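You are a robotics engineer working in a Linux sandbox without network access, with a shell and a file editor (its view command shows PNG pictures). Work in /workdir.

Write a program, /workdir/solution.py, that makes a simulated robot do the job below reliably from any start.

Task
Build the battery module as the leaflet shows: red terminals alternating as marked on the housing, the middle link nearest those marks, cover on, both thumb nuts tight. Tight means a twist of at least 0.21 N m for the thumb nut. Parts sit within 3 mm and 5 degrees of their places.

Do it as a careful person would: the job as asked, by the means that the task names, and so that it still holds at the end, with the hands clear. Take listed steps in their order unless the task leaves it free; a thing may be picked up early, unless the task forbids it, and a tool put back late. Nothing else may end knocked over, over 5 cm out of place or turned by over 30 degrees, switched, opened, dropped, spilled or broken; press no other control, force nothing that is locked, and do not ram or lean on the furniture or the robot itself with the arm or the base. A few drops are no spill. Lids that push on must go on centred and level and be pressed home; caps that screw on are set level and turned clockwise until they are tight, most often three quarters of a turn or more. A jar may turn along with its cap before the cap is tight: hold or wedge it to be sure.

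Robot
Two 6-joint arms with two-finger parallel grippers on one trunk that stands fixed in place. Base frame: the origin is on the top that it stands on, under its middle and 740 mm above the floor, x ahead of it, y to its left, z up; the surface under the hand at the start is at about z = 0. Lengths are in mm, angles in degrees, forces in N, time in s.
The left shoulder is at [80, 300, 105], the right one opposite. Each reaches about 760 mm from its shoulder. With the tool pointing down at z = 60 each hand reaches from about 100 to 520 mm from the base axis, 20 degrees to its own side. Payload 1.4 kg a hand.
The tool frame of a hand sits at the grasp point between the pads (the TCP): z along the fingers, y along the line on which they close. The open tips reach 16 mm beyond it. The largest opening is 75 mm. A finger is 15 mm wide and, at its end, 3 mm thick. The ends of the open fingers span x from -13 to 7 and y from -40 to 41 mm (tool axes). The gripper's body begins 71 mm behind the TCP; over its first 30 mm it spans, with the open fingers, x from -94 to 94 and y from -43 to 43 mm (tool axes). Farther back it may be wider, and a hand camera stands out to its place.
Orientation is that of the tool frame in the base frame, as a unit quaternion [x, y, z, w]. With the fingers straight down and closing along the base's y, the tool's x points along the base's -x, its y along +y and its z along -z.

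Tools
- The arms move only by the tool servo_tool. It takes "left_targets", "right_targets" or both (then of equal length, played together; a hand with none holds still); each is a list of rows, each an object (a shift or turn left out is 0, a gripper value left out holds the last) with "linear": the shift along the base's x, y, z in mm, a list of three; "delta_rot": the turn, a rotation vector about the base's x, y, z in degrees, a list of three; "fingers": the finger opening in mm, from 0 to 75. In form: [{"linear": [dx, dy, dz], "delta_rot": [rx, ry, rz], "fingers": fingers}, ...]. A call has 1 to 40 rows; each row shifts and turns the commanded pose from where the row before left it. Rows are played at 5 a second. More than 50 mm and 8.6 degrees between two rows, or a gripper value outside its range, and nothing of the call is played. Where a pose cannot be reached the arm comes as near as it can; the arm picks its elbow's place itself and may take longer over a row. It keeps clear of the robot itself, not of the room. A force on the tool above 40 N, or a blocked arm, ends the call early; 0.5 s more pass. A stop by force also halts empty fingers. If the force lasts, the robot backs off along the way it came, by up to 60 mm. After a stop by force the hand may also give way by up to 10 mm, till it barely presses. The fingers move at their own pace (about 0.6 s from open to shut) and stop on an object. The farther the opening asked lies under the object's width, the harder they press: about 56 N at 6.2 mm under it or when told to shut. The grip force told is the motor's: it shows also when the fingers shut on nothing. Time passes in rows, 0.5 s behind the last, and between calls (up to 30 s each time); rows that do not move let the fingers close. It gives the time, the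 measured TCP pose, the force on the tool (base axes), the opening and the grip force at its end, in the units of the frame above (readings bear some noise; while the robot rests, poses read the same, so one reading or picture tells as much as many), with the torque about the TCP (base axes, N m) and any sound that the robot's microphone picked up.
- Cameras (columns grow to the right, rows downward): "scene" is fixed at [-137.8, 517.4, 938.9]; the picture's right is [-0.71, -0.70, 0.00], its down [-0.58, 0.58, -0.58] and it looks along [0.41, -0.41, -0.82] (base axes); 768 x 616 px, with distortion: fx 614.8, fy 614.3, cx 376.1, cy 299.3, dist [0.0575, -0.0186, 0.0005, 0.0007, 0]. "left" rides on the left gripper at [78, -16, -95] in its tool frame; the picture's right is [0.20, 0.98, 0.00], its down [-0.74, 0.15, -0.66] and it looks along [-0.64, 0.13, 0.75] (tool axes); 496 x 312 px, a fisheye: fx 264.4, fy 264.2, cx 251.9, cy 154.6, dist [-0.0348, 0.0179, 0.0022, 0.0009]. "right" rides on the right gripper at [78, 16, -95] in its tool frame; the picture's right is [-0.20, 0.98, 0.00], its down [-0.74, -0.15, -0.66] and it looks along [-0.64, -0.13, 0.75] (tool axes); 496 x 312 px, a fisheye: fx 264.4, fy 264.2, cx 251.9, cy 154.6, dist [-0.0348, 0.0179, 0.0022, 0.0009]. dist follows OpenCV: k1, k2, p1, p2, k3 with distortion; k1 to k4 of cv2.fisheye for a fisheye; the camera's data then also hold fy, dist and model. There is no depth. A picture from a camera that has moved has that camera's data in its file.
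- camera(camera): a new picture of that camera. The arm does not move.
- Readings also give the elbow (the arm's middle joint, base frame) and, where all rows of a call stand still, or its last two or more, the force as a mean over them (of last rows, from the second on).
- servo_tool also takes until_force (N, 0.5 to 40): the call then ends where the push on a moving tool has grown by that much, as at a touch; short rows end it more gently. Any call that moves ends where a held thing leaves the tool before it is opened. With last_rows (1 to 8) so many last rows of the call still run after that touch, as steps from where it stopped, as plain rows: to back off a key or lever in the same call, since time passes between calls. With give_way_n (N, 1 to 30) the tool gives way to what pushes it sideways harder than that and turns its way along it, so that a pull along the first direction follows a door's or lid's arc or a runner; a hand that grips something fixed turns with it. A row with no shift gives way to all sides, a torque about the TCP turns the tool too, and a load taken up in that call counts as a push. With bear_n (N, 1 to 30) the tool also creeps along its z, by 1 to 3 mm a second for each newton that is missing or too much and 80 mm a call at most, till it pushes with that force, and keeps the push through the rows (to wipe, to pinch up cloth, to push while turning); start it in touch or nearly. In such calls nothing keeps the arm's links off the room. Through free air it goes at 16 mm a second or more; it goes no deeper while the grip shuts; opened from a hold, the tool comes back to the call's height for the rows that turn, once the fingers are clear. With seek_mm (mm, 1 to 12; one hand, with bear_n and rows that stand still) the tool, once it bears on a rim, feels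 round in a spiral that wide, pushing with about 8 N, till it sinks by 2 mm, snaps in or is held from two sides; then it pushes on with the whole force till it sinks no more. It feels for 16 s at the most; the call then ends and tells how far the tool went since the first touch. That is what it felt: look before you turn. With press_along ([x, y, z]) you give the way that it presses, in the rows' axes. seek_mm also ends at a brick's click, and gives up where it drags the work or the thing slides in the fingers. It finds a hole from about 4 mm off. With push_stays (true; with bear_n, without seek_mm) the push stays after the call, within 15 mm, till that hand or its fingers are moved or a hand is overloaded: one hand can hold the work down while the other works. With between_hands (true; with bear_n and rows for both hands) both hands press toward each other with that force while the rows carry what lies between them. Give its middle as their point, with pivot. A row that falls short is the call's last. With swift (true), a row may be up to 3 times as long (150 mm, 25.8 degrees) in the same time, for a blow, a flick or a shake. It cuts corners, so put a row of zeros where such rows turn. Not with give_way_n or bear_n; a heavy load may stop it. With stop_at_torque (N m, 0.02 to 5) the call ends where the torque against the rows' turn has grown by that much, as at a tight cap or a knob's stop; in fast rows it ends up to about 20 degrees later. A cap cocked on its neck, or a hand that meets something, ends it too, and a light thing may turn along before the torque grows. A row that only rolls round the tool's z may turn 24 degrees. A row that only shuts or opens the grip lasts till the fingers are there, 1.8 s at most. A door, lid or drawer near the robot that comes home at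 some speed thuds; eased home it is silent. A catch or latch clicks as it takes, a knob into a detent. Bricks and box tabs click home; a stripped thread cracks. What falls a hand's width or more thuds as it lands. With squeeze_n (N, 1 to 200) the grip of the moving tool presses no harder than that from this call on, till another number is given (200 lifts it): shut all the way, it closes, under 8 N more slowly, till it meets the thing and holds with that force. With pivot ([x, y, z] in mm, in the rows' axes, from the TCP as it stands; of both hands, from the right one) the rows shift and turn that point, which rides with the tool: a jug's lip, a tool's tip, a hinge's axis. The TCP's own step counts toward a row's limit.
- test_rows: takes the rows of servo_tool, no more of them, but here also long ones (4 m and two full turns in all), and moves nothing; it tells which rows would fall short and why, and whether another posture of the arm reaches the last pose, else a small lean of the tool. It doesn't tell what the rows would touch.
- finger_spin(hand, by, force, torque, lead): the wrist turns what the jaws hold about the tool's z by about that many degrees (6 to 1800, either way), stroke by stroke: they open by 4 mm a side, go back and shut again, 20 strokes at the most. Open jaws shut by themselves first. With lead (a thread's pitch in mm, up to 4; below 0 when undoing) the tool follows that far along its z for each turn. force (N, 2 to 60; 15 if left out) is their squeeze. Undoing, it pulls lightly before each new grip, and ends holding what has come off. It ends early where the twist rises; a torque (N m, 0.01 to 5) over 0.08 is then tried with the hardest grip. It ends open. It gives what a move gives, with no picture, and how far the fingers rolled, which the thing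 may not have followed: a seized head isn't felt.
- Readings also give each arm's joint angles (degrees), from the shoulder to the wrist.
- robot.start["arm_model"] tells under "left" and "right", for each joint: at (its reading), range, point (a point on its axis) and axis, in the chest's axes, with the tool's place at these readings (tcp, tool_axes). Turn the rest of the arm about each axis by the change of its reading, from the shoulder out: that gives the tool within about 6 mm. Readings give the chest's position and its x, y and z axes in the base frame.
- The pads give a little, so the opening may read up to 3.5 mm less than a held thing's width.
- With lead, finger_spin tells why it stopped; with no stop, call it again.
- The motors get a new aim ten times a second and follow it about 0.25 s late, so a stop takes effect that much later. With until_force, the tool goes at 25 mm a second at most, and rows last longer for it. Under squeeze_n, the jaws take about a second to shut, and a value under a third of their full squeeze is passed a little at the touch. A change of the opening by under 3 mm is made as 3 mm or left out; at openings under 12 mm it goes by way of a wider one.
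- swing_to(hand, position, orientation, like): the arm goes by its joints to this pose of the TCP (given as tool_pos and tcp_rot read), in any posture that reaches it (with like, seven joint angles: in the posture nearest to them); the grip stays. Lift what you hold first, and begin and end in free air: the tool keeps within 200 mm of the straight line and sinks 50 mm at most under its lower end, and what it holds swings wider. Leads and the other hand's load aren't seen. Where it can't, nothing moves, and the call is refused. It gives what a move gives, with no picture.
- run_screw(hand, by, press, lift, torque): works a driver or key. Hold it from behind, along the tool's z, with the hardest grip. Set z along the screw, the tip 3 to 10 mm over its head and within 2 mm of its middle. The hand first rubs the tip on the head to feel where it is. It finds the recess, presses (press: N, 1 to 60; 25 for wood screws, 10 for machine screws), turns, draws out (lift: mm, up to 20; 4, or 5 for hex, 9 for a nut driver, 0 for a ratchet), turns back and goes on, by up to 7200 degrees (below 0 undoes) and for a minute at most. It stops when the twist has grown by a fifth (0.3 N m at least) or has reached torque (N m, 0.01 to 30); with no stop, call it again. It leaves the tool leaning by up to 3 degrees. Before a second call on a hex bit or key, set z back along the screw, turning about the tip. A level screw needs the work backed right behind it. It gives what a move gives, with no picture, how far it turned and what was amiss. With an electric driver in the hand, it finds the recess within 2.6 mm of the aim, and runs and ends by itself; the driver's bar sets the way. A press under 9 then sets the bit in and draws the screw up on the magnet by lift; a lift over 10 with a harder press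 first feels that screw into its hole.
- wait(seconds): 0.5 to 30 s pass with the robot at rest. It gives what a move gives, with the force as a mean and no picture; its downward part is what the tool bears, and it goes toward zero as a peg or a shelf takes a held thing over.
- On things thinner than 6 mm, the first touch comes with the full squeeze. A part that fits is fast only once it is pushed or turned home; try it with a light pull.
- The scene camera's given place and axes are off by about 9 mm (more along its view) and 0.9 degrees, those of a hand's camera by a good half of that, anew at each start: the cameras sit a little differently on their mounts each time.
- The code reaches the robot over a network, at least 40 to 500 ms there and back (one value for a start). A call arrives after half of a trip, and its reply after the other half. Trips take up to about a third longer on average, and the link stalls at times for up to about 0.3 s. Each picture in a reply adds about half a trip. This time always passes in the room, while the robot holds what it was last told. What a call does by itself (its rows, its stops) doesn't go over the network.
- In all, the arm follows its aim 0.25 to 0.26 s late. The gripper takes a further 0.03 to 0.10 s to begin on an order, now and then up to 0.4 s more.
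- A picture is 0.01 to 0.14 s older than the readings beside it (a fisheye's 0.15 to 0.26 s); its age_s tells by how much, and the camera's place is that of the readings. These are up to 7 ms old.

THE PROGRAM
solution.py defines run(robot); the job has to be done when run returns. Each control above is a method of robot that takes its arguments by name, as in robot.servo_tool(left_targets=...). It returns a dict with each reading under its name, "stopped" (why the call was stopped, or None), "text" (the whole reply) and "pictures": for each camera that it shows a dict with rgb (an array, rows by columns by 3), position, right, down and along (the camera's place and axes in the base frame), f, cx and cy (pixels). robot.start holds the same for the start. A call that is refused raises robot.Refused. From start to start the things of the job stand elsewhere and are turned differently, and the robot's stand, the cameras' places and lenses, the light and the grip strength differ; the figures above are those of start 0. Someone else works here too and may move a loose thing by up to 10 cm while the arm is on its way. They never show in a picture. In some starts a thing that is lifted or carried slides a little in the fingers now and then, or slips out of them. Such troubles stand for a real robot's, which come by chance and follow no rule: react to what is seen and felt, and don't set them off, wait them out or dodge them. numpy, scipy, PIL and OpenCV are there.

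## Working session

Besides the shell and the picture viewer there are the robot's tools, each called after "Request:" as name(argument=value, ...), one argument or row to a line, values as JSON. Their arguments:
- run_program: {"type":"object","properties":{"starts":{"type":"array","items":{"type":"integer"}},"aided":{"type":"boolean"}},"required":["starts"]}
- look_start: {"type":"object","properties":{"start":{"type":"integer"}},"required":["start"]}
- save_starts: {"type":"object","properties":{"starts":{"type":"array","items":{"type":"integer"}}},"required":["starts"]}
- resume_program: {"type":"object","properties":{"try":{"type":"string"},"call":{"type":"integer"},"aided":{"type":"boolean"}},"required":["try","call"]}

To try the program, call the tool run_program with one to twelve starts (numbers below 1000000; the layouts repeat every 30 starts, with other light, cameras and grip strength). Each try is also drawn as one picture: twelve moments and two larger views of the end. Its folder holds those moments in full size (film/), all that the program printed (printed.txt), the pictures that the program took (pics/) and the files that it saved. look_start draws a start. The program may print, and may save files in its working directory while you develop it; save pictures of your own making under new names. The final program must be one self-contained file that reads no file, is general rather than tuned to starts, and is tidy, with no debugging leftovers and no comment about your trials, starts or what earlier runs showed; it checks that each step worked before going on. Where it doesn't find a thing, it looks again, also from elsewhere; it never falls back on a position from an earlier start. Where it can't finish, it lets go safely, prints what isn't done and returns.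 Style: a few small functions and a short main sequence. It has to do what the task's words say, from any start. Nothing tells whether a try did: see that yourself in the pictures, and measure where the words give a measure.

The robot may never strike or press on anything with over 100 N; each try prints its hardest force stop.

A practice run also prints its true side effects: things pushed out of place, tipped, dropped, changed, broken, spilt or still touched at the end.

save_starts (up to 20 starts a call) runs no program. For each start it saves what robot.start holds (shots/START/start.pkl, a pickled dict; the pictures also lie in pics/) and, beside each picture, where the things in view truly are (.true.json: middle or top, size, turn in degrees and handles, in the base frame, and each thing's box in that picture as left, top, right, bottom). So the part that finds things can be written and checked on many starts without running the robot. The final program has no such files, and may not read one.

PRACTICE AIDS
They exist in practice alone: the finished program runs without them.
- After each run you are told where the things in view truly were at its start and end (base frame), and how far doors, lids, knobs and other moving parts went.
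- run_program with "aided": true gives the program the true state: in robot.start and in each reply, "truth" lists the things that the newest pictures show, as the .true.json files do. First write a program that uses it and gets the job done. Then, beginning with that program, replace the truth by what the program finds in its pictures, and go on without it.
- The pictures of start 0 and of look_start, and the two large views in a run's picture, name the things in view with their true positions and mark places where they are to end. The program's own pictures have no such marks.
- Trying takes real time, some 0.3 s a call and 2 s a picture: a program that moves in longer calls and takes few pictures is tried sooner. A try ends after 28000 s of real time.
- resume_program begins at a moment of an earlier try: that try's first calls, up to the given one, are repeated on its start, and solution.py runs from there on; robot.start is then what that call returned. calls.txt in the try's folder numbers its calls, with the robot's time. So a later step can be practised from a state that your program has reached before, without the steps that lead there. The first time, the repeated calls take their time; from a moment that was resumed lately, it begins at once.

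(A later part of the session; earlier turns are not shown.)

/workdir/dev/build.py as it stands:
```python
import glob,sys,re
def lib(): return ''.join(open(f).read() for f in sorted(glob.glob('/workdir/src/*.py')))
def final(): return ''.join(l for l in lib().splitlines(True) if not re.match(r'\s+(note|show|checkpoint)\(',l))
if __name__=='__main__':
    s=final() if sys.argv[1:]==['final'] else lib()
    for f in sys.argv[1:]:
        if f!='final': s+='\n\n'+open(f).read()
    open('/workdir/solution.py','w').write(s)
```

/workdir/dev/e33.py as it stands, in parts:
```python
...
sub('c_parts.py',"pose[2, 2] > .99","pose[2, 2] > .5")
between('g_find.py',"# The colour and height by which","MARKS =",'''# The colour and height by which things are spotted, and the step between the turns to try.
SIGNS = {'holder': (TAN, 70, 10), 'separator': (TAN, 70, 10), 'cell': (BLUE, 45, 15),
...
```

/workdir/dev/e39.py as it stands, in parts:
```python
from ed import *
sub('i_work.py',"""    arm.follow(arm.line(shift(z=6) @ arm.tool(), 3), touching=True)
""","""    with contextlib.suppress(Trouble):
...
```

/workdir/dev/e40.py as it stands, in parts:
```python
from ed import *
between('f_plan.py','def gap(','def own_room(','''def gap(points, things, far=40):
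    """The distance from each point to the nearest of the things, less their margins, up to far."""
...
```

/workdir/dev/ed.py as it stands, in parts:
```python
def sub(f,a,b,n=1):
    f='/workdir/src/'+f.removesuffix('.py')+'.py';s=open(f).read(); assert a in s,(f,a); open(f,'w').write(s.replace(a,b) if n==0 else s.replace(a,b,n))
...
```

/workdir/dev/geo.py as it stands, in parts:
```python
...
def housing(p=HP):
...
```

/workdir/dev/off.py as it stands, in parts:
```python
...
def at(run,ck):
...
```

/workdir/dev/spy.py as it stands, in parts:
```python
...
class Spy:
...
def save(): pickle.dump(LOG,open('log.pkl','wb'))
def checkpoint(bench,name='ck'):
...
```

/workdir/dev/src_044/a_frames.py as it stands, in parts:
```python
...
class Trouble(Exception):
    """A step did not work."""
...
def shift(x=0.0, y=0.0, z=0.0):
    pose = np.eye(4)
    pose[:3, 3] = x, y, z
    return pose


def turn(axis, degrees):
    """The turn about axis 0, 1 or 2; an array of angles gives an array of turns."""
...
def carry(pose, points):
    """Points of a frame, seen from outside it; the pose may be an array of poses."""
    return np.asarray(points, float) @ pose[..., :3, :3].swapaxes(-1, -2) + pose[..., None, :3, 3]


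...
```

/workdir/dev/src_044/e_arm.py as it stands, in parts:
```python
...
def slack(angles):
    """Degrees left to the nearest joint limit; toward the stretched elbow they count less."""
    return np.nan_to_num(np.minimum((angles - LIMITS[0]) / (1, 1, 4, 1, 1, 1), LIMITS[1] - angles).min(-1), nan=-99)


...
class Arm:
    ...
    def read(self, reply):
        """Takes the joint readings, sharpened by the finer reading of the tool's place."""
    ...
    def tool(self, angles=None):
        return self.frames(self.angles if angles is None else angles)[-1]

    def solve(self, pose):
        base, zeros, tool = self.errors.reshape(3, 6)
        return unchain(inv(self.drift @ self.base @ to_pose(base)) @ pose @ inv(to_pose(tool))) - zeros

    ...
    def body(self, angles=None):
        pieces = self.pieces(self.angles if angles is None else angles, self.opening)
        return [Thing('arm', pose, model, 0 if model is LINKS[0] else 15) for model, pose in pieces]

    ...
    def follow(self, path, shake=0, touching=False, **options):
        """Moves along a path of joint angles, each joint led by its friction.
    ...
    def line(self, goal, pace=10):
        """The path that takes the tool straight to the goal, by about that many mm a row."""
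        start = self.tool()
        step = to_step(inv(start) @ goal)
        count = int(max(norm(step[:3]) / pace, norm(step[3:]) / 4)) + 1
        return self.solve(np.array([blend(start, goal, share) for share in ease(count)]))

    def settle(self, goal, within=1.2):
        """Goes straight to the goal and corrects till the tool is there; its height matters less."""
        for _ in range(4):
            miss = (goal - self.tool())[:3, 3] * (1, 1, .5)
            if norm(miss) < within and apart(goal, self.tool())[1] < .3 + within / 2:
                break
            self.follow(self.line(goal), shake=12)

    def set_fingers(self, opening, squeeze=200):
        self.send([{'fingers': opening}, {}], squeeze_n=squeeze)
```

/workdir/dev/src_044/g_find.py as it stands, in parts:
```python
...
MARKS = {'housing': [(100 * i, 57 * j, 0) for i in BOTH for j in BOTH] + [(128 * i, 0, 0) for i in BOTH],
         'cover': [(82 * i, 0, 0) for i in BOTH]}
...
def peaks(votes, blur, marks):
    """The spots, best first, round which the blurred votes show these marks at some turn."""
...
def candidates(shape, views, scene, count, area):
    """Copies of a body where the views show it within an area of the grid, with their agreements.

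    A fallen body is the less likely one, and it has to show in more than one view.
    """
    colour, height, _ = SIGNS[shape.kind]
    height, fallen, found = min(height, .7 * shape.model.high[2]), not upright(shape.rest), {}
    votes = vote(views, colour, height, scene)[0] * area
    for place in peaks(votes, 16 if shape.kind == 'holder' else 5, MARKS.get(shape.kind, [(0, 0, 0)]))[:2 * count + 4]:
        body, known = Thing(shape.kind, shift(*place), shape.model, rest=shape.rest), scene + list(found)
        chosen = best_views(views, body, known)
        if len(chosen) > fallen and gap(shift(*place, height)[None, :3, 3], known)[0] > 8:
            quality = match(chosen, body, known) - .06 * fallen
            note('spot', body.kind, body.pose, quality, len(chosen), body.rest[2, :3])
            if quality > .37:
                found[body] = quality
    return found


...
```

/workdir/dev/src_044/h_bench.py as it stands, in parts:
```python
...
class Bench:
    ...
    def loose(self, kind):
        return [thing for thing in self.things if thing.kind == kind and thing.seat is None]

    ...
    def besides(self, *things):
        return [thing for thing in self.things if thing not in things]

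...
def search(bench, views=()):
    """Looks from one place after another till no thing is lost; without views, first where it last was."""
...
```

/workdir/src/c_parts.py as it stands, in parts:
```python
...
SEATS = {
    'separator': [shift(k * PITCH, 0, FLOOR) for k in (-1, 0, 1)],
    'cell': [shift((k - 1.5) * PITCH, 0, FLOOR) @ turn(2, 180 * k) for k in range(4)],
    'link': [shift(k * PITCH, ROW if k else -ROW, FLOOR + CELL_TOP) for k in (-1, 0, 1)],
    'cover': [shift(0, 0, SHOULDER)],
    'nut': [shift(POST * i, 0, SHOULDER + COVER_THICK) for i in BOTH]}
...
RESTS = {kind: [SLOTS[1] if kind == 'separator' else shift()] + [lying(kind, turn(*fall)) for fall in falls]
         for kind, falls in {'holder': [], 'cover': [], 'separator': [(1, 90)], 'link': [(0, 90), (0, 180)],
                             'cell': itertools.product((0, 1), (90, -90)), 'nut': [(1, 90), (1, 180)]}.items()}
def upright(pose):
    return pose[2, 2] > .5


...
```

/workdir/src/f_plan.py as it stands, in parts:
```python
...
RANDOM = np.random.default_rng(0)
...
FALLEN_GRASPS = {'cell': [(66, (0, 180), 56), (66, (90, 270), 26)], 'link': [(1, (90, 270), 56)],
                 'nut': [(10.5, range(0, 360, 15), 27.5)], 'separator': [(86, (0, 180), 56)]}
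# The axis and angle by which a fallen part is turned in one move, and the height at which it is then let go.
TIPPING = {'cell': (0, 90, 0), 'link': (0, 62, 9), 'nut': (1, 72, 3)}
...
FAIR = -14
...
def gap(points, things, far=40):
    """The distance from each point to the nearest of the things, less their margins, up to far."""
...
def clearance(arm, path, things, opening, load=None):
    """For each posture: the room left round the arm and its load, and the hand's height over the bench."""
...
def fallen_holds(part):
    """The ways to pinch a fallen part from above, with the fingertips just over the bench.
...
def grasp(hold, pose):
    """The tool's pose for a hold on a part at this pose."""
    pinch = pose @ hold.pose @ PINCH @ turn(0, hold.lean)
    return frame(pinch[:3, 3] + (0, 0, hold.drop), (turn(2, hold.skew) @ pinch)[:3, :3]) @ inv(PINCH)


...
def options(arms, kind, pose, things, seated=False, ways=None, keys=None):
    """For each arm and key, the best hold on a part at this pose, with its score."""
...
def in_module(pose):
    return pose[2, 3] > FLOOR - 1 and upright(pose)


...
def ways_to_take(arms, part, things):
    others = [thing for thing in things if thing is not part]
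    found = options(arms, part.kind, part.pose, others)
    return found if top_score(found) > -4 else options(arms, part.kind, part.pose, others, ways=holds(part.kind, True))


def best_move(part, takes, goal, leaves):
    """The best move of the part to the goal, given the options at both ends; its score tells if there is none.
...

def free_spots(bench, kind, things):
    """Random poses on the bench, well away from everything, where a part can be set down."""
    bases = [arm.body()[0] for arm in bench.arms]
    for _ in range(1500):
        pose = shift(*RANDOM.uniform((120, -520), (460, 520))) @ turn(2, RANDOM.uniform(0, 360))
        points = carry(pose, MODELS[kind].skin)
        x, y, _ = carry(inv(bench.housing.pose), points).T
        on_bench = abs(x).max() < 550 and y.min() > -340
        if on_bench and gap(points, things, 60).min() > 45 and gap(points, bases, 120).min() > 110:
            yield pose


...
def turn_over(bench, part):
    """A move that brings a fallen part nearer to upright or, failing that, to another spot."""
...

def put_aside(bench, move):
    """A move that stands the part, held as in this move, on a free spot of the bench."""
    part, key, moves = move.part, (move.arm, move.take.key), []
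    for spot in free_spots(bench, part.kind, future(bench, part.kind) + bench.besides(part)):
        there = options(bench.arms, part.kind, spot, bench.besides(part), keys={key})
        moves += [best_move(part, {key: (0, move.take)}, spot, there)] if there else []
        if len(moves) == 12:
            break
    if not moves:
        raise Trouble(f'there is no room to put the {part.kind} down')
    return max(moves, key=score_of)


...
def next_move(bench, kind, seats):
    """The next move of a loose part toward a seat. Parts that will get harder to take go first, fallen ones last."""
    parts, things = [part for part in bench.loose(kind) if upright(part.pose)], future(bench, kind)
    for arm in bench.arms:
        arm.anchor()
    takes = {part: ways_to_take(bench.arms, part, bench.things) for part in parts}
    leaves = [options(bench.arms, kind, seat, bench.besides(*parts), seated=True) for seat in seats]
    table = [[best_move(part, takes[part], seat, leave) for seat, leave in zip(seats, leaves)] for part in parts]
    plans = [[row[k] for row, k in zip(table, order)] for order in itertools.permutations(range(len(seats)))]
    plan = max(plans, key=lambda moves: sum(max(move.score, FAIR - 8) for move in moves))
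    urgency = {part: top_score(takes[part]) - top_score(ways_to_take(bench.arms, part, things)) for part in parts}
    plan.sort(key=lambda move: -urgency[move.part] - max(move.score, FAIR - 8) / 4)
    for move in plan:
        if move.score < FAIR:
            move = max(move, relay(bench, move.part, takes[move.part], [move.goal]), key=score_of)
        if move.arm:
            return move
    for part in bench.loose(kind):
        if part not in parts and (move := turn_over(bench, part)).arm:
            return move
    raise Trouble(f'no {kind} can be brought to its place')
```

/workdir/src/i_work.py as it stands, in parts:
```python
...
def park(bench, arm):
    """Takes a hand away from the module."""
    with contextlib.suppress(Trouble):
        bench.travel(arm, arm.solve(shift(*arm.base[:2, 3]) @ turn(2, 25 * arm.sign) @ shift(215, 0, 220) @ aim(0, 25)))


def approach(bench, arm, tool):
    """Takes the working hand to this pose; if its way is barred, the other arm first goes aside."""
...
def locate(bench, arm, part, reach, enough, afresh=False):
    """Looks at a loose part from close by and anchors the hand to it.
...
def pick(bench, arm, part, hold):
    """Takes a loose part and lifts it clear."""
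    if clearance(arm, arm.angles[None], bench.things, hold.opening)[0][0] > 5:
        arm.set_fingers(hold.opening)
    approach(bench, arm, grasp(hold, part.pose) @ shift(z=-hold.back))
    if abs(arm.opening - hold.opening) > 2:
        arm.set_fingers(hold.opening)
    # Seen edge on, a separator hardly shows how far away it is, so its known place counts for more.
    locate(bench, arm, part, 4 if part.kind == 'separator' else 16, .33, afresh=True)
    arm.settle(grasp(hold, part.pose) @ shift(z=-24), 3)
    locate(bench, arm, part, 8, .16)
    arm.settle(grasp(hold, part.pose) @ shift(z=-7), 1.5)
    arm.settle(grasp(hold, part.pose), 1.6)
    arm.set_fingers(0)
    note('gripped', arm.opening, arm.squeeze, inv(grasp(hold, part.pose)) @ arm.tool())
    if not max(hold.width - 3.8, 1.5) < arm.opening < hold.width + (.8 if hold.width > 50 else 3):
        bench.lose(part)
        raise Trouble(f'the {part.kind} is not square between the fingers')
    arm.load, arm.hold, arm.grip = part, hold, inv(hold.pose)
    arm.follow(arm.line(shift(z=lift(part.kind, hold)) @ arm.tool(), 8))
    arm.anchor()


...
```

```bash
cd /workdir/dev; export OMP_NUM_THREADS=1 OPENBLAS_NUM_THREADS=1; python3 - <<'E'
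from ed import *
sub('f_plan.py',"""def put_aside(bench, move):""",'''def raise_up(bench, part, seats):
    """A move that takes a lying separator by its edges into a seat, or to a spot from which that can be done.

    Either of its ends may be the top. It is let go high in its slot, to keep the leaning hand off the posts.
    """
    def takes(pose):
        return options(bench.arms, part.kind, pose, things, ways=ways)

    def to_seat(found):
        return max((best_move(part, found, goal, leave) for goal, leave in leaves), key=score_of)

    things, ways = bench.besides(part), list(fallen_holds(part))
    high = [hold._replace(drop=27, back=30) for hold in ways]
    leaves = [(goal, options(bench.arms, part.kind, goal, things, True, high))
              for seat in seats for goal in seat @ turn(2, (0, 180))]
    ends = [(pose, takes(pose)) for pose in (part.pose, part.pose @ shift(z=part.model.high[2]) @ turn(0, 180))]
    moves = [(to_seat(found), pose) for pose, found in ends]
    for count, spot in enumerate(free_spots(bench, part.kind, things, RESTS[part.kind][1])):
        if max(move.score for move, _ in moves) > FAIR + 2 - count / 5:
            break
        there = takes(spot)
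        for pose, found in ends:
            move = best_move(part, found, spot, there)
            moves.append((move._replace(score=min(move.score, to_seat(there).score) - 5), pose))
    move, part.pose = max(moves, key=lambda each: each[0].score)
    return move


def put_aside(bench, move):''')
sub('f_plan.py',"def free_spots(bench, kind, things):","def free_spots(bench, kind, things, rest=np.eye(4)):")
sub('f_plan.py',"turn(2, RANDOM.uniform(0, 360))\n        points","turn(2, RANDOM.uniform(0, 360)) @ rest\n        points")
sub('f_plan.py',"""    \"\"\"The next move of a loose part toward a seat. Parts that will get harder to take go first, fallen ones last.\"\"\"
""","""    \"\"\"The next move of a loose part toward a seat. Parts that will get harder to take go first, fallen ones last.

    The middle seat is the one that a fallen separator can best be brought to, so it is filled last.
    \"\"\"
""")
sub('f_plan.py',"""    for move in plan:
        if move.score < FAIR:""","""    plan.sort(key=lambda move: kind == 'separator' and norm((move.goal - bench.housing.pose)[:2, 3]) < 5)
    for move in plan:
        if move.score < FAIR:""")
sub('f_plan.py',"""    takes = {part: ways_to_take(bench.arms, part, bench.things) for part in parts}
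""","""    for part in bench.loose('separator'):
        if not upright(part.pose) and (move := raise_up(bench, part, seats)).arm:
            return move
    takes = {part: ways_to_take(bench.arms, part, bench.things) for part in parts}
""")
sub('f_plan.py',"if part not in parts and (move := turn_over(bench, part)).arm:","if part not in parts and kind in TIPPING and (move := turn_over(bench, part)).arm:")
sub('f_plan.py',"'separator': [(86, (0, 180), 56)]","'separator': [(87, (0, 180), 55)]")
sub('g_find.py',"""    for place in peaks(votes, 16 if shape.kind == 'holder' else 5, MARKS.get(shape.kind, [(0, 0, 0)]))[:2 * count + 4]:""",
"""    blur = 16 if shape.kind == 'holder' or shape.kind == 'separator' and fallen else 5
    for place in peaks(votes, blur, MARKS.get(shape.kind, [(0, 0, 0)]))[:2 * count + 4]:""")
sub('i_work.py',"""    # Seen edge on, a separator hardly shows how far away it is, so its known place counts for more.
    locate(bench, arm, part, 4 if part.kind == 'separator' else 16, .33, afresh=True)
""","""    # Seen edge on, a separator hardly shows how far away it is, so its known place counts for more.
    locate(bench, arm, part, 4 if hold.width < 5 else 16, .33, afresh=True)
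""")
sub('i_work.py',"""    arm.settle(grasp(hold, part.pose), 1.6)
    arm.set_fingers(0)
""","""    if part.kind == 'separator' and not upright(part.pose):
        # It lies so flat that the fingertips have to touch the bench.
        arm.follow(arm.line(shift(z=-3) @ grasp(hold, part.pose), 3), shake=8, touching=True)
    else:
        arm.settle(grasp(hold, part.pose), 1.6)
    arm.set_fingers(0)
""")
E
cat > x6.py <<'E'
# practice only: drops a separator on purpose
DROP_AT=0
_insert=insert;_n=[0]
def insert(bench,arm,hold,seat):
    part=arm.load;_n[0]+=1
    if part.kind=='separator' and _n[0]==DROP_AT+1:
        for spot in free_spots(bench,'cover',bench.besides(part)):
            goal=shift(z=55)@spot@turn(1,12)@inv(arm.grip)
            if slack(arm.solve(goal))>6 and clearance(arm,arm.solve(goal)[None],bench.besides(part)+arm.other.body(),60,part)[0][0]>20:
                approach(bench,arm,goal);break
        arm.load=None;arm.set_fingers(60);arm.load=part;part.pose=arm.tool()@arm.grip
        raise Trouble('dropped for practice')
    _insert(bench,arm,hold,seat)
    if _n[0]>DROP_AT+1 and part.seat is not None and STOP: 
        checkpoint(bench);raise KeyboardInterrupt
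STOP=1
_run=run
def run(robot):
    try: _run(Spy(robot))
    except KeyboardInterrupt: print('stopped for practice')
    finally:
        save();print('real',time.time()-T0)
E
cat > t84.py <<'E'
import off,numpy as np,glob,re,sys,pickle,time
from off import *
R=np.random.default_rng(1)
for d in sorted(sum((glob.glob('/workdir/runs/%s'%p) for p in sys.argv[1:]),[])):
    run=d.split('/')[-1];ck=min(glob.glob(d+'/ck*.pkl'),key=lambda s:int(re.search(r'ck(\d+)',s)[1])).split('/')[-1][:-4]
    b=at(run,ck);out=[]
    seats=[b.housing.pose@s for s in SEATS['separator']]
    seps=b.loose('separator')
    for t,s in zip(seps,(seats[0],seats[2])): t.pose=t.seat=s
    part=seps[2]
    for k in range(4):
        while 1:
            part.pose=shift(*(b.housing.pose[:2,3]+R.normal((-60,-80),(110,150))))@turn(2,R.uniform(0,360))@RESTS['separator'][1]
            if gap(carry(part.pose,part.model.skin),b.besides(part)+[a.body()[0] for a in b.arms]).min()>1: break
        t0=time.time();m=next_move(b,'separator',seats[1:2])if 0 else raise_up(b,part,seats[1:2])
        out.append('%s %s %s %.0f (%.0fs)'%(np.round(part.pose[:2,3]).astype(int),m.arm and m.arm.side[0]+str(m.take.key[2]),m.arm and ('seat' if in_module(m.goal) else 'spot'),m.score,time.time()-t0))
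    print(run[-3:],' | '.join(out),flush=True)
E
timeout 100 python3 t84.py '043*' '041_start12*'; python3 build.py spy.py x6.py
```

```text
122 [  50 -450] r63 seat -9 (0s) | [277 -84] l-75 spot -16 (2s) | [ 186 -299] r63 seat -8 (0s) | [ 310 -276] r-90 spot -12 (1s)
126 [230 115] r-90 spot -16 (2s) | [180 301] l60 seat -8 (0s) | [105 143] None None -inf (5s) | [294  31] l63 seat -8 (0s)
128 [152 -29] r60 seat -7 (0s) | [54 33] l-96 spot -17 (2s) | [ 370 -182] l-51 spot -13 (0s) | [230 470] l63 seat -10 (0s)
150 [93 36] r87 spot -12 (1s) | [ 358 -206] r-72 spot -12 (0s) | [549 350] l-81 spot -12 (1s) | [137 -33] l120 spot -13 (1s)
166 [ 350 -180] r60 seat -7 (0s) | [ 213 -227] r81 spot -12 (0s) | [ 19 448] l63 seat -8 (0s) | [ 222 -232] l63 seat -8 (0s)
```

Request:
run_program(
  starts=[169,182],
  aided=true,
)

```text
start 169: the program ran to its end; ended at 191 s after 78 calls; force stops 0; side effects: none; picture: runs/045_start169/film.png
truly, at the start (base frame, mm): small cell middle [84.0, 95.0, 54.0], turned -7.0 degrees; small cell middle [312.0, 334.0, 54.0], turned -44.0 degrees; small cell middle [316.0, 145.0, 54.0], turned 77.0 degrees; small cell middle [414.0, 293.0, 54.0], turned 86.0 degrees; cell separator middle [417.0, -358.0, 55.0], turned -101.0 degrees; cell link middle [246.0, -294.0, 9.0], turned -43.0 degrees; cell separator middle [408.0, -399.0, 55.0], turned -101.0 degrees; cell link middle [322.0, -398.0, 9.0], turned 91.0 degrees; cell separator middle [400.0, -440.0, 55.0], turned -101.0 degrees; cell link middle [162.0, -441.0, 9.0], turned 34.0 degrees; module cover middle [179.0, -41.0, 13.0], turned 165.0 degrees; thumb nut middle [243.0, 243.0, 8.0], turned 10.0 degrees; thumb nut middle [247.0, -141.0,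 8.0], turned 4.0 degrees; slotted holder middle [408.0, -399.0, 17.0], turned -101.0 degrees; module housing middle [373.0, -100.0, 77.0], turned -90.0 degrees; leaflet middle [636.0, -15.0, 133.0], turned -86.0 degrees
truly, at the end (base frame, mm): small cell middle [84.0, 95.0, 54.0], turned -7.0 degrees; small cell middle [312.0, 334.0, 54.0], turned -44.0 degrees; small cell middle [316.0, 145.0, 54.0], turned 77.0 degrees; small cell middle [414.0, 293.0, 54.0], turned 86.0 degrees; cell separator middle [417.0, -358.0, 55.0], turned -101.0 degrees; cell link middle [246.0, -294.0, 9.0], turned -43.0 degrees; cell separator middle [373.0, -138.0, 63.0], turned -90.0 degrees; cell link middle [322.0, -398.0, 9.0], turned 91.0 degrees; cell separator middle [402.0, -441.0, 55.0], turned -101.0 degrees; cell link middle [162.0, -441.0, 9.0], turned 34.0 degrees; module cover middle [179.0, -41.0, 13.0], turned 165.0 degrees; thumb nut middle [243.0, 243.0, 8.0], turned 10.0 degrees; thumb nut middle [247.0, -141.0, 8.0], turned 4.0 degrees; module housing middle [373.0, -100.0, 77.0], turned -90.0 degrees; slotted holder middle [408.0, -399.0, 17.0], turned -101.0 degrees; leaflet middle [636.0, -15.0, 133.0], turned -86.0 degrees
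Mishap: dropped for practice
stopped for practice
real 151.81320548057556

start 182: the program ran to its end; ended at 192 s after 85 calls; force stops 0; side effects: none; picture: runs/045_start182/film.png
truly, at the start (base frame, mm): small cell middle [364.0, 250.0, 54.0], turned -27.0 degrees; small cell middle [154.0, 180.0, 54.0], turned -57.0 degrees; small cell middle [272.0, 76.0, 54.0], turned 123.0 degrees; small cell middle [468.0, -17.0, 54.0], turned 83.0 degrees; cell separator middle [444.0, -316.0, 55.0], turned -75.0 degrees; cell link middle [155.0, -299.0, 9.0], turned -75.0 degrees; cell separator middle [455.0, -357.0, 55.0], turned -75.0 degrees; cell link middle [358.0, -339.0, 9.0], turned -44.0 degrees; cell separator middle [466.0, -397.0, 55.0], turned -75.0 degrees; cell link middle [345.0, -411.0, 9.0], turned 33.0 degrees; module cover middle [156.0, -77.0, 13.0], turned 127.0 degrees; thumb nut middle [436.0, 169.0, 8.0], turned 150.0 degrees; thumb nut middle [265.0, -260.0, 8.0], turned 177.0 degrees; slotted holder middle [455.0, -357.0, 17.0], turned -75.0 degrees; module housing middle [373.0, -100.0, 77.0], turned -90.0 degrees; leaflet middle [638.0, -73.0, 133.0], turned -90.0 degrees
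truly, at the end (base frame, mm): small cell middle [364.0, 250.0, 54.0], turned -27.0 degrees; small cell middle [154.0, 180.0, 54.0], turned -57.0 degrees; small cell middle [272.0, 76.0, 54.0], turned 123.0 degrees; small cell middle [468.0, -17.0, 54.0], turned 83.0 degrees; cell separator middle [373.0, -138.0, 63.0], turned 90.0 degrees; cell link middle [155.0, -299.0, 9.0], turned -75.0 degrees; cell separator middle [455.0, -357.0, 55.0], turned -75.0 degrees; cell link middle [358.0, -339.0, 9.0], turned -44.0 degrees; cell separator middle [466.0, -397.0, 55.0], turned -75.0 degrees; cell link middle [345.0, -411.0, 9.0], turned 33.0 degrees; module cover middle [156.0, -77.0, 13.0], turned 127.0 degrees; thumb nut middle [436.0, 169.0, 8.0], turned 150.0 degrees; thumb nut middle [265.0, -260.0, 8.0], turned 177.0 degrees; module housing middle [373.0, -100.0, 77.0], turned -90.0 degrees; slotted holder middle [455.0, -357.0, 17.0], turned -75.0 degrees; leaflet middle [638.0, -73.0, 133.0], turned -90.0 degrees
Mishap: dropped for practice
stopped for practice
real 154.38762855529785
```

```bash
cd /workdir; cp dev/final_044.py solution.py; for s in 169 182; do grep -vE " (guess|register|housing|leaflet) " runs/045_start$s/notes.txt | awk '/MOVE/{f=1} f' | cut -c1-200 | head -70; echo; done
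```

```text
[33 c50 r59] MOVE separator right (72,90,18) 60 0 0 0 -2.81 [407.4 -443.5 8 0 0 79.6] [372.9 -142.1 16 0 0 91.1]
[37 c77 r71] locate separator 0.81 [-0.1 2.2 0 0 0 0.2] [-0.1 -0.1 0.2 0.4 0.1 0.2] 0.81
[39 c82 r74] locate separator 0.79 [1.3 -0.5 0 0 0 0 ] [0 -0.9 0.6 -0.1 -0.1 -0.1] 0.79
[43 c95 r82] gripped 2.90 57.50 [0.1 -0.2 -0.6 0 -0.1 0 ]
[45 c99 r86] MISHAP dropped for practice
[53 c119 r98] spot separator [407.9 -442.6 0 0 0 79.8] 0.82 2 [0 0 1.]
[53 c119 r98] spot separator [304.5 -391 0 0 0 117 ] 0.13 2 [0 0 1.]
[53 c119 r98] spot separator [371.4 -385.5 0 0 0 78.2] 0.16 2 [0 0 1.]
[53 c119 r99] spot separator [427.5 -477.5 0 0 0 -10.3] 0.20 2 [-1 0 0.]
[53 c119 r99] checkpoint
[53 c119 r99] MOVE separator right (72,90,18) 60 0 0 0 -2.78 [413.5 -400.7 8 0 0 79.9] [372.9 -142.1 16 0 0 91.1]
[57 c135 r108] locate separator 0.81 [0.8 0.2 0 0 0 0.1] [-0.2 -0.3 0.3 0.2 0.1 0.3] 0.81
[59 c140 r111] locate separator 0.77 [-0.5 0 0 0 0 -0.3] [0 -0.7 0.4 0.1 0 -0.1] 0.77
[63 c152 r117] gripped 2.90 58.30 [1.2 -0.4 -0.7 0 0.1 0 ]
[68 c164 r128] measure separator 0.85 [(61, 70), (284, 432), (51, 53), (150, 191)]
[68 c164 r128] measure separator 0.85 [(61, 70), (284, 432), (51, 53), (151, 191)]
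[68 c164 r128] miss [-0.22 -2.44 -0.77 0.05 -0.05 -0.31] [-1.4 -0.1 1.4 -0.1 -0.1 0 ]
[72 c179 r141] tap 0 [-0.1 -0.1 42.6 0.1 0.1 -0.1] [0 0 0 0 0 0.]
[73 c183 r144] lowered 27 [-0.4 -0.1 28.3 0 0 -0.1] [4.4 3.2 3.6]
[74 c187 r147] lowered -3 [0 -0.6 -0.4 -0.3 -0.3 0 ] [-2.1 0 -1.4]
[78 c191 r152] measure separator 0.82 [(34, 35), (305, 458), (29, 33), (155, 200)]
[78 c191 r152] measure separator 0.82 [(33, 35), (309, 459), (29, 33), (157, 200)]
[78 c191 r152] placed True [0.3 0.8 -0.1 0.3 0.3 0.2]
[78 c191 r152] checkpoint

[33 c49 r62] MOVE separator right (72,90,18) 60 0 0 0 -3.11 [435.3 -317.2 8 0 0 -75.5] [364.4 -61 16 0 0 -90.8]
[37 c85 r80] locate separator 0.87 [-3.6 -2.6 0 0 0 0.1] [-0.3 -0.1 0.4 0.4 0 0.1] 0.87
[39 c90 r83] locate separator 0.80 [0.2 -0.9 0 0 0 -0.2] [0 -0.2 0.2 0.2 -0.1 -0.1] 0.80
[43 c103 r89] gripped 3.10 53.50 [0.5 0 0.9 -0.2 0.2 0.1]
[47 c113 r100] MISHAP dropped for practice
[57 c130 r111] spot separator [146.6 -527.7 0 0 0 -131.9] 0.28 2 [0 0 1.]
[57 c130 r112] spot separator [112.6 -564.8 0 0 0 -132 ] 0.87 2 [-1 0 0.]
[57 c130 r112] checkpoint
[57 c130 r112] MOVE separator right (87,0,-57) 60 0 0 27 -4.06 [81.3 -599.7 2 -37.5 84.2 37.5] [363.3 -137.6 16 0 0 89.2]
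[62 c144 r120] locate separator 0.89 [0 -2 6.6 -0.4 0 0 ] [-0.2 -1.7 0.6 0.3 -0.1 0 ] 0.89 0.05
[65 c149 r123] locate separator 0.85 [0 0 -0.6 0.3 0 0 ] [0 0.4 0 0.1 0 0.1] 0.85
[70 c159 r129] gripped 54.60 53.70 [-0.5 -0.1 0.3 -0.2 -0.3 -0.1]
[78 c177 r142] measure separator 0.83 [(64, 72), (293, 370), (53, 60), (163, 202)]
[78 c177 r142] measure separator 0.85 [(65, 71), (292, 370), (54, 60), (163, 202)]
[78 c177 r142] miss [-0.85 0.06 -4.59 -0.27 0.64 -0.03] [-0.2 0.1 1 0 0.3 -0.1]
[79 c182 r145] tap 0 [0 -0.3 43.9 -0.2 0.3 0.1] [0 0 0 0 0 0.]
[80 c185 r148] lowered 27 [0.4 -0.2 27.4 0.1 -0.1 0 ] [0.8 -0.8 -1.4]
[81 c188 r150] lowered 27 [-0.4 0.1 27.4 0.2 -0.1 0 ] [-1 0.1 -1.7]
[85 c192 r154] measure separator 0.82 [(31, 35), (331, 431), (30, 32), (180, 218)]
[85 c192 r154] measure separator 0.83 [(32, 35), (334, 431), (31, 32), (180, 218)]
[85 c192 r154] placed True [-0.1 0.7 0.9 0.5 0 0.5]
[85 c192 r154] checkpoint
```

```bash
cd /workdir/runs/045_start182; python3 -c "
import cv2,numpy as np,glob
print(sorted(glob.glob('v*.jpg')))
a=[cv2.imread(f) for f in ('v062_loc.jpg','v065_loc.jpg','v078_mea.jpg')]
cv2.imwrite('/tmp/m.png',np.hstack([np.vstack(a[:2]),a[2]]))"; ls pics | tail -22 | tr '\n' ' '
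```

```text
['v037_loc.jpg', 'v039_loc.jpg', 'v062_loc.jpg', 'v065_loc.jpg', 'v078_mea.jpg', 'v085_mea.jpg']
040_right.json 040_right.png 046_right.json 046_right.png 049_right.json 049_right.png 069_right.json 069_right.png 072_right.json 072_right.png 078_right.json 078_right.png 082_right.json 082_right.png 096_right.json 096_right.png 097_left.json 097_left.png 105_right.json 105_right.png 106_left.json 106_left.png 
```

View /tmp/m.png

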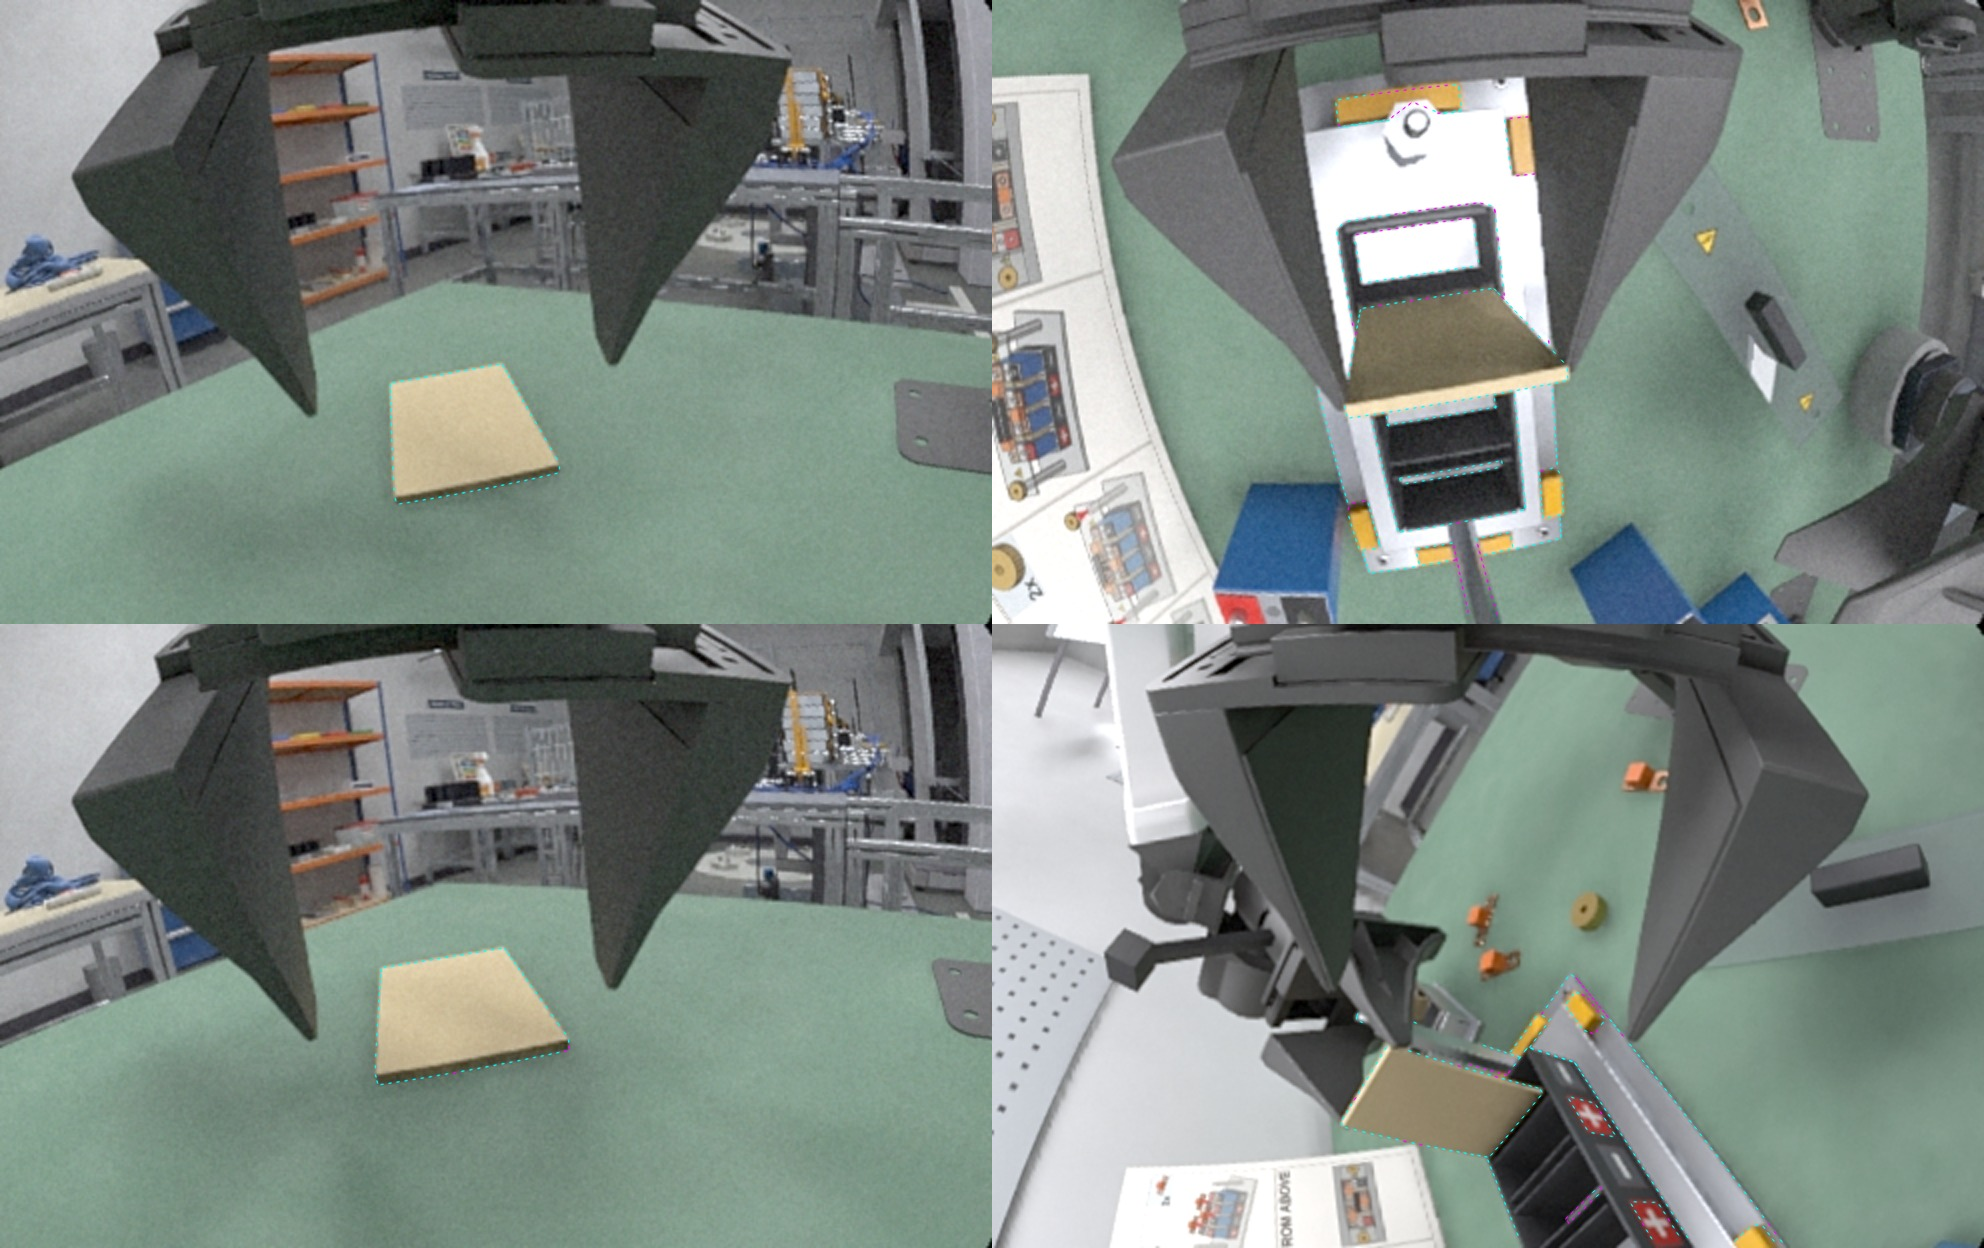

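```bash
cd /workdir/dev; python3 - <<'E'
s=open('x6.py').read()
a=s.index("        for spot in free_spots");b=s.index("        arm.load=None;arm.set_fingers(60)")
s=s[:a]+"""        rng=np.random.default_rng(int(abs(arm.angles).sum()*1000));done=False
        for _ in range(4000):
            spot=shift(*(bench.housing.pose[:2,3]+rng.normal((-90,-60),(110,170))))@turn(2,rng.uniform(0,360))
            if gap(carry(spot,[(0,0,3),(30,0,3),(0,0,40)]),bench.besides(part)+[a.body()[0] for a in bench.arms],90).min()<55 or spot[0,3]<110: continue
            goal=shift(z=55)@spot@turn(1,12)@inv(arm.grip)
            if slack(arm.solve(goal))>5 and clearance(arm,arm.solve(goal)[None],bench.besides(part),60,part)[0][0]>6:
                with contextlib.suppress(Trouble):
                    park(bench,arm.other);approach(bench,arm,goal);done=True;break
        if not done: print('no spot');return _insert(bench,arm,hold,seat)
"""+s[b:]
s=s.replace("DROP_AT=0","DROP_AT=2")
open('x6.py','w').write(s)
E
python3 build.py spy.py x6.py
```

```text
(no output)
```

Request:
run_program(
  starts=[169,186,170,189],
  aided=true,
)

```text
start 169: the program ran to its end; ended at 462 s after 192 calls; force stops 0; side effects: none; picture: runs/046_start169/film.png
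truly, at the start (base frame, mm): small cell middle [84.0, 95.0, 54.0], turned -7.0 degrees; small cell middle [312.0, 334.0, 54.0], turned -44.0 degrees; small cell middle [316.0, 145.0, 54.0], turned 77.0 degrees; small cell middle [414.0, 293.0, 54.0], turned 86.0 degrees; cell separator middle [417.0, -358.0, 55.0], turned -101.0 degrees; cell link middle [246.0, -294.0, 9.0], turned -43.0 degrees; cell separator middle [408.0, -399.0, 55.0], turned -101.0 degrees; cell link middle [322.0, -398.0, 9.0], turned 91.0 degrees; cell separator middle [400.0, -440.0, 55.0], turned -101.0 degrees; cell link middle [162.0, -441.0, 9.0], turned 34.0 degrees; module cover middle [179.0, -41.0, 13.0], turned 165.0 degrees; thumb nut middle [243.0, 243.0, 8.0], turned 10.0 degrees; thumb nut middle [247.0, -141.0, 8.0], turned 4.0 degrees; slotted holder middle [408.0, -399.0, 17.0], turned -101.0 degrees; module housing middle [373.0, -100.0, 77.0], turned -90.0 degrees; leaflet middle [636.0, -15.0, 133.0], turned -86.0 degrees
truly, at the end (base frame, mm): small cell middle [84.0, 95.0, 54.0], turned -7.0 degrees; small cell middle [312.0, 334.0, 54.0], turned -44.0 degrees; small cell middle [316.0, 145.0, 54.0], turned 77.0 degrees; small cell middle [414.0, 293.0, 54.0], turned 86.0 degrees; cell separator middle [373.0, -100.0, 63.0], turned 90.0 degrees; cell link middle [246.0, -294.0, 9.0], turned -43.0 degrees; cell separator middle [373.0, -138.0, 63.0], turned -90.0 degrees; cell link middle [322.0, -398.0, 9.0], turned 91.0 degrees; cell separator middle [373.0, -62.0, 63.0], turned -89.0 degrees; cell link middle [162.0, -441.0, 9.0], turned 34.0 degrees; module cover middle [179.0, -41.0, 13.0], turned 165.0 degrees; thumb nut middle [243.0, 243.0, 8.0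], turned 10.0 degrees; thumb nut middle [247.0, -141.0, 8.0], turned 4.0 degrees; module housing middle [373.0, -100.0, 77.0], turned -90.0 degrees; leaflet middle [636.0, -15.0, 133.0], turned -86.0 degrees; slotted holder middle [408.0, -399.0, 17.0], turned -101.0 degrees
Mishap: dropped for practice
stopped for practice
real 414.78574109077454

start 186: the program ran to its end; ended at 428 s after 153 calls; force stops 0; side effects: none; picture: runs/046_start186/film.png
truly, at the start (base frame, mm): small cell middle [447.0, 463.0, 54.0], turned 179.0 degrees; small cell middle [562.0, 387.0, 54.0], turned -17.0 degrees; small cell middle [651.0, 383.0, 54.0], turned -17.0 degrees; small cell middle [538.0, 546.0, 54.0], turned 10.0 degrees; cell separator middle [323.0, -51.0, 55.0], turned -154.0 degrees; cell link middle [125.0, 65.0, 9.0], turned -23.0 degrees; cell separator middle [285.0, -69.0, 55.0], turned -154.0 degrees; cell link middle [194.0, 88.0, 9.0], turned -61.0 degrees; cell separator middle [247.0, -88.0, 55.0], turned -154.0 degrees; cell link middle [64.0, 128.0, 9.0], turned -171.0 degrees; module cover middle [299.0, 348.0, 13.0], turned -114.0 degrees; thumb nut middle [701.0, 447.0, 8.0], turned 2.0 degrees; thumb nut middle [206.0, 193.0, 8.0], turned 169.0 degrees; slotted holder middle [285.0, -69.0, 17.0], turned -154.0 degrees; leaflet middle [589.0, -12.0, 133.0], turned -135.0 degrees; module housing middle [405.0, 161.0, 77.0], turned -135.0 degrees
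truly, at the end (base frame, mm): small cell middle [447.0, 463.0, 54.0], turned 179.0 degrees; small cell middle [562.0, 387.0, 54.0], turned -17.0 degrees; small cell middle [651.0, 383.0, 54.0], turned -17.0 degrees; small cell middle [538.0, 546.0, 54.0], turned 10.0 degrees; cell separator middle [432.0, 188.0, 63.0], turned -135.0 degrees; cell link middle [125.0, 65.0, 9.0], turned -23.0 degrees; cell separator middle [405.0, 161.0, 63.0], turned 45.0 degrees; cell link middle [194.0, 88.0, 9.0], turned -61.0 degrees; cell separator middle [378.0, 133.0, 63.0], turned -135.0 degrees; cell link middle [64.0, 128.0, 9.0], turned -171.0 degrees; module cover middle [299.0, 348.0, 13.0], turned -114.0 degrees; thumb nut middle [701.0, 447.0, 8.0], turned 2.0 degrees; thumb nut middle [206.0, 193.0, 8.0], turned 169.0 degrees; module housing middle [405.0, 161.0, 77.0], turned -135.0 degrees; leaflet middle [589.0, -12.0, 133.0], turned -135.0 degrees; slotted holder middle [285.0, -69.0, 17.0], turned -154.0 degrees
Mishap: dropped for practice
stopped for practice
real 361.01723313331604

start 170: the program ran to its end; ended at 473 s after 180 calls; force stops 0; side effects: none; picture: runs/046_start170/film.png
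truly, at the start (base frame, mm): small cell middle [13.0, 114.0, 54.0], turned 127.0 degrees; small cell middle [302.0, 73.0, 54.0], turned -164.0 degrees; small cell middle [150.0, -10.0, 54.0], turned 100.0 degrees; small cell middle [105.0, -81.0, 54.0], turned 82.0 degrees; cell separator middle [534.0, -170.0, 55.0], turned -56.0 degrees; cell link middle [358.0, -363.0, 9.0], turned -30.0 degrees; cell separator middle [557.0, -205.0, 55.0], turned -56.0 degrees; cell link middle [455.0, -340.0, 9.0], turned -15.0 degrees; cell separator middle [581.0, -240.0, 55.0], turned -56.0 degrees; cell link middle [333.0, -512.0, 9.0], turned 47.0 degrees; module cover middle [228.0, -192.0, 13.0], turned -57.0 degrees; thumb nut middle [218.0, 123.0, 8.0], turned 145.0 degrees; thumb nut middle [382.0, -304.0, 8.0], turned 135.0 degrees; slotted holder middle [557.0, -205.0, 17.0], turned -56.0 degrees; module housing middle [334.0, -90.0, 77.0], turned -45.0 degrees; leaflet middle [556.0, 67.0, 133.0], turned -44.0 degrees
truly, at the end (base frame, mm): small cell middle [13.0, 114.0, 54.0], turned 127.0 degrees; small cell middle [302.0, 73.0, 54.0], turned -164.0 degrees; small cell middle [150.0, -10.0, 54.0], turned 100.0 degrees; small cell middle [105.0, -81.0, 54.0], turned 82.0 degrees; cell separator middle [261.0, -416.0, 2.0], turned -111.0 degrees; cell link middle [358.0, -363.0, 9.0], turned -30.0 degrees; cell separator middle [308.0, -62.0, 63.0], turned -45.0 degrees; cell link middle [455.0, -340.0, 9.0], turned -15.0 degrees; cell separator middle [362.0, -117.0, 63.0], turned -45.0 degrees; cell link middle [333.0, -512.0, 9.0], turned 47.0 degrees; module cover middle [228.0, -192.0, 13.0], turned -57.0 degrees; thumb nut middle [218.0, 123.0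, 8.0], turned 145.0 degrees; thumb nut middle [382.0, -304.0, 8.0], turned 135.0 degrees; module housing middle [334.0, -90.0, 77.0], turned -45.0 degrees; slotted holder middle [557.0, -205.0, 17.0], turned -56.0 degrees
Mishap: dropped for practice
Mishap: the separator is no longer where it was
Not done: not in sight: separator; 1 x separator not fitted; 4 x cell not fitted; 3 x link not fitted; 1 x cover not fitted; 2 x nut not fitted
real 417.0370979309082

start 189: the program ran to its end; ended at 648 s after 210 calls; force stops 0; side effects: none; picture: runs/046_start189/film.png
truly, at the start (base frame, mm): small cell middle [472.0, 411.0, 54.0], turned 142.0 degrees; small cell middle [589.0, 513.0, 54.0], turned -179.0 degrees; small cell middle [371.0, 628.0, 54.0], turned 70.0 degrees; small cell middle [186.0, 218.0, 54.0], turned -21.0 degrees; cell separator middle [474.0, -48.0, 55.0], turned -85.0 degrees; cell link middle [205.0, 77.0, 9.0], turned -122.0 degrees; cell separator middle [478.0, -90.0, 55.0], turned -85.0 degrees; cell link middle [228.0, -20.0, 9.0], turned 34.0 degrees; cell separator middle [481.0, -132.0, 55.0], turned -85.0 degrees; cell link middle [145.0, -226.0, 9.0], turned -50.0 degrees; module cover middle [157.0, 552.0, 13.0], turned 53.0 degrees; thumb nut middle [491.0, 80.0, 8.0], turned -16.0 degrees; thumb nut middle [138.0, 89.0, 8.0], turned -47.0 degrees; module housing middle [373.0, 200.0, 77.0], turned -90.0 degrees; slotted holder middle [478.0, -90.0, 17.0], turned -85.0 degrees; leaflet middle [637.0, 215.0, 133.0], turned -90.0 degrees
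truly, at the end (base frame, mm): small cell middle [472.0, 411.0, 54.0], turned 142.0 degrees; small cell middle [589.0, 513.0, 54.0], turned -179.0 degrees; small cell middle [371.0, 628.0, 54.0], turned 70.0 degrees; small cell middle [186.0, 218.0, 54.0], turned -21.0 degrees; cell separator middle [374.0, 238.0, 63.0], turned -90.0 degrees; cell link middle [205.0, 77.0, 9.0], turned -122.0 degrees; cell separator middle [373.0, 200.0, 63.0], turned 90.0 degrees; cell link middle [228.0, -20.0, 9.0], turned 34.0 degrees; cell separator middle [373.0, 162.0, 63.0], turned -89.0 degrees; cell link middle [145.0, -226.0, 9.0], turned -50.0 degrees; module cover middle [157.0, 552.0, 13.0], turned 53.0 degrees; thumb nut middle [491.0, 80.0, 8.0], turned -16.0 degrees; thumb nut middle [138.0, 89.0, 8.0], turned -47.0 degrees; module housing middle [373.0, 200.0, 77.0], turned -90.0 degrees; leaflet middle [637.0, 215.0, 133.0], turned -90.0 degrees; slotted holder middle [478.0, -90.0, 17.0], turned -85.0 degrees
Mishap: dropped for practice
stopped for practice
real 536.0902695655823
```

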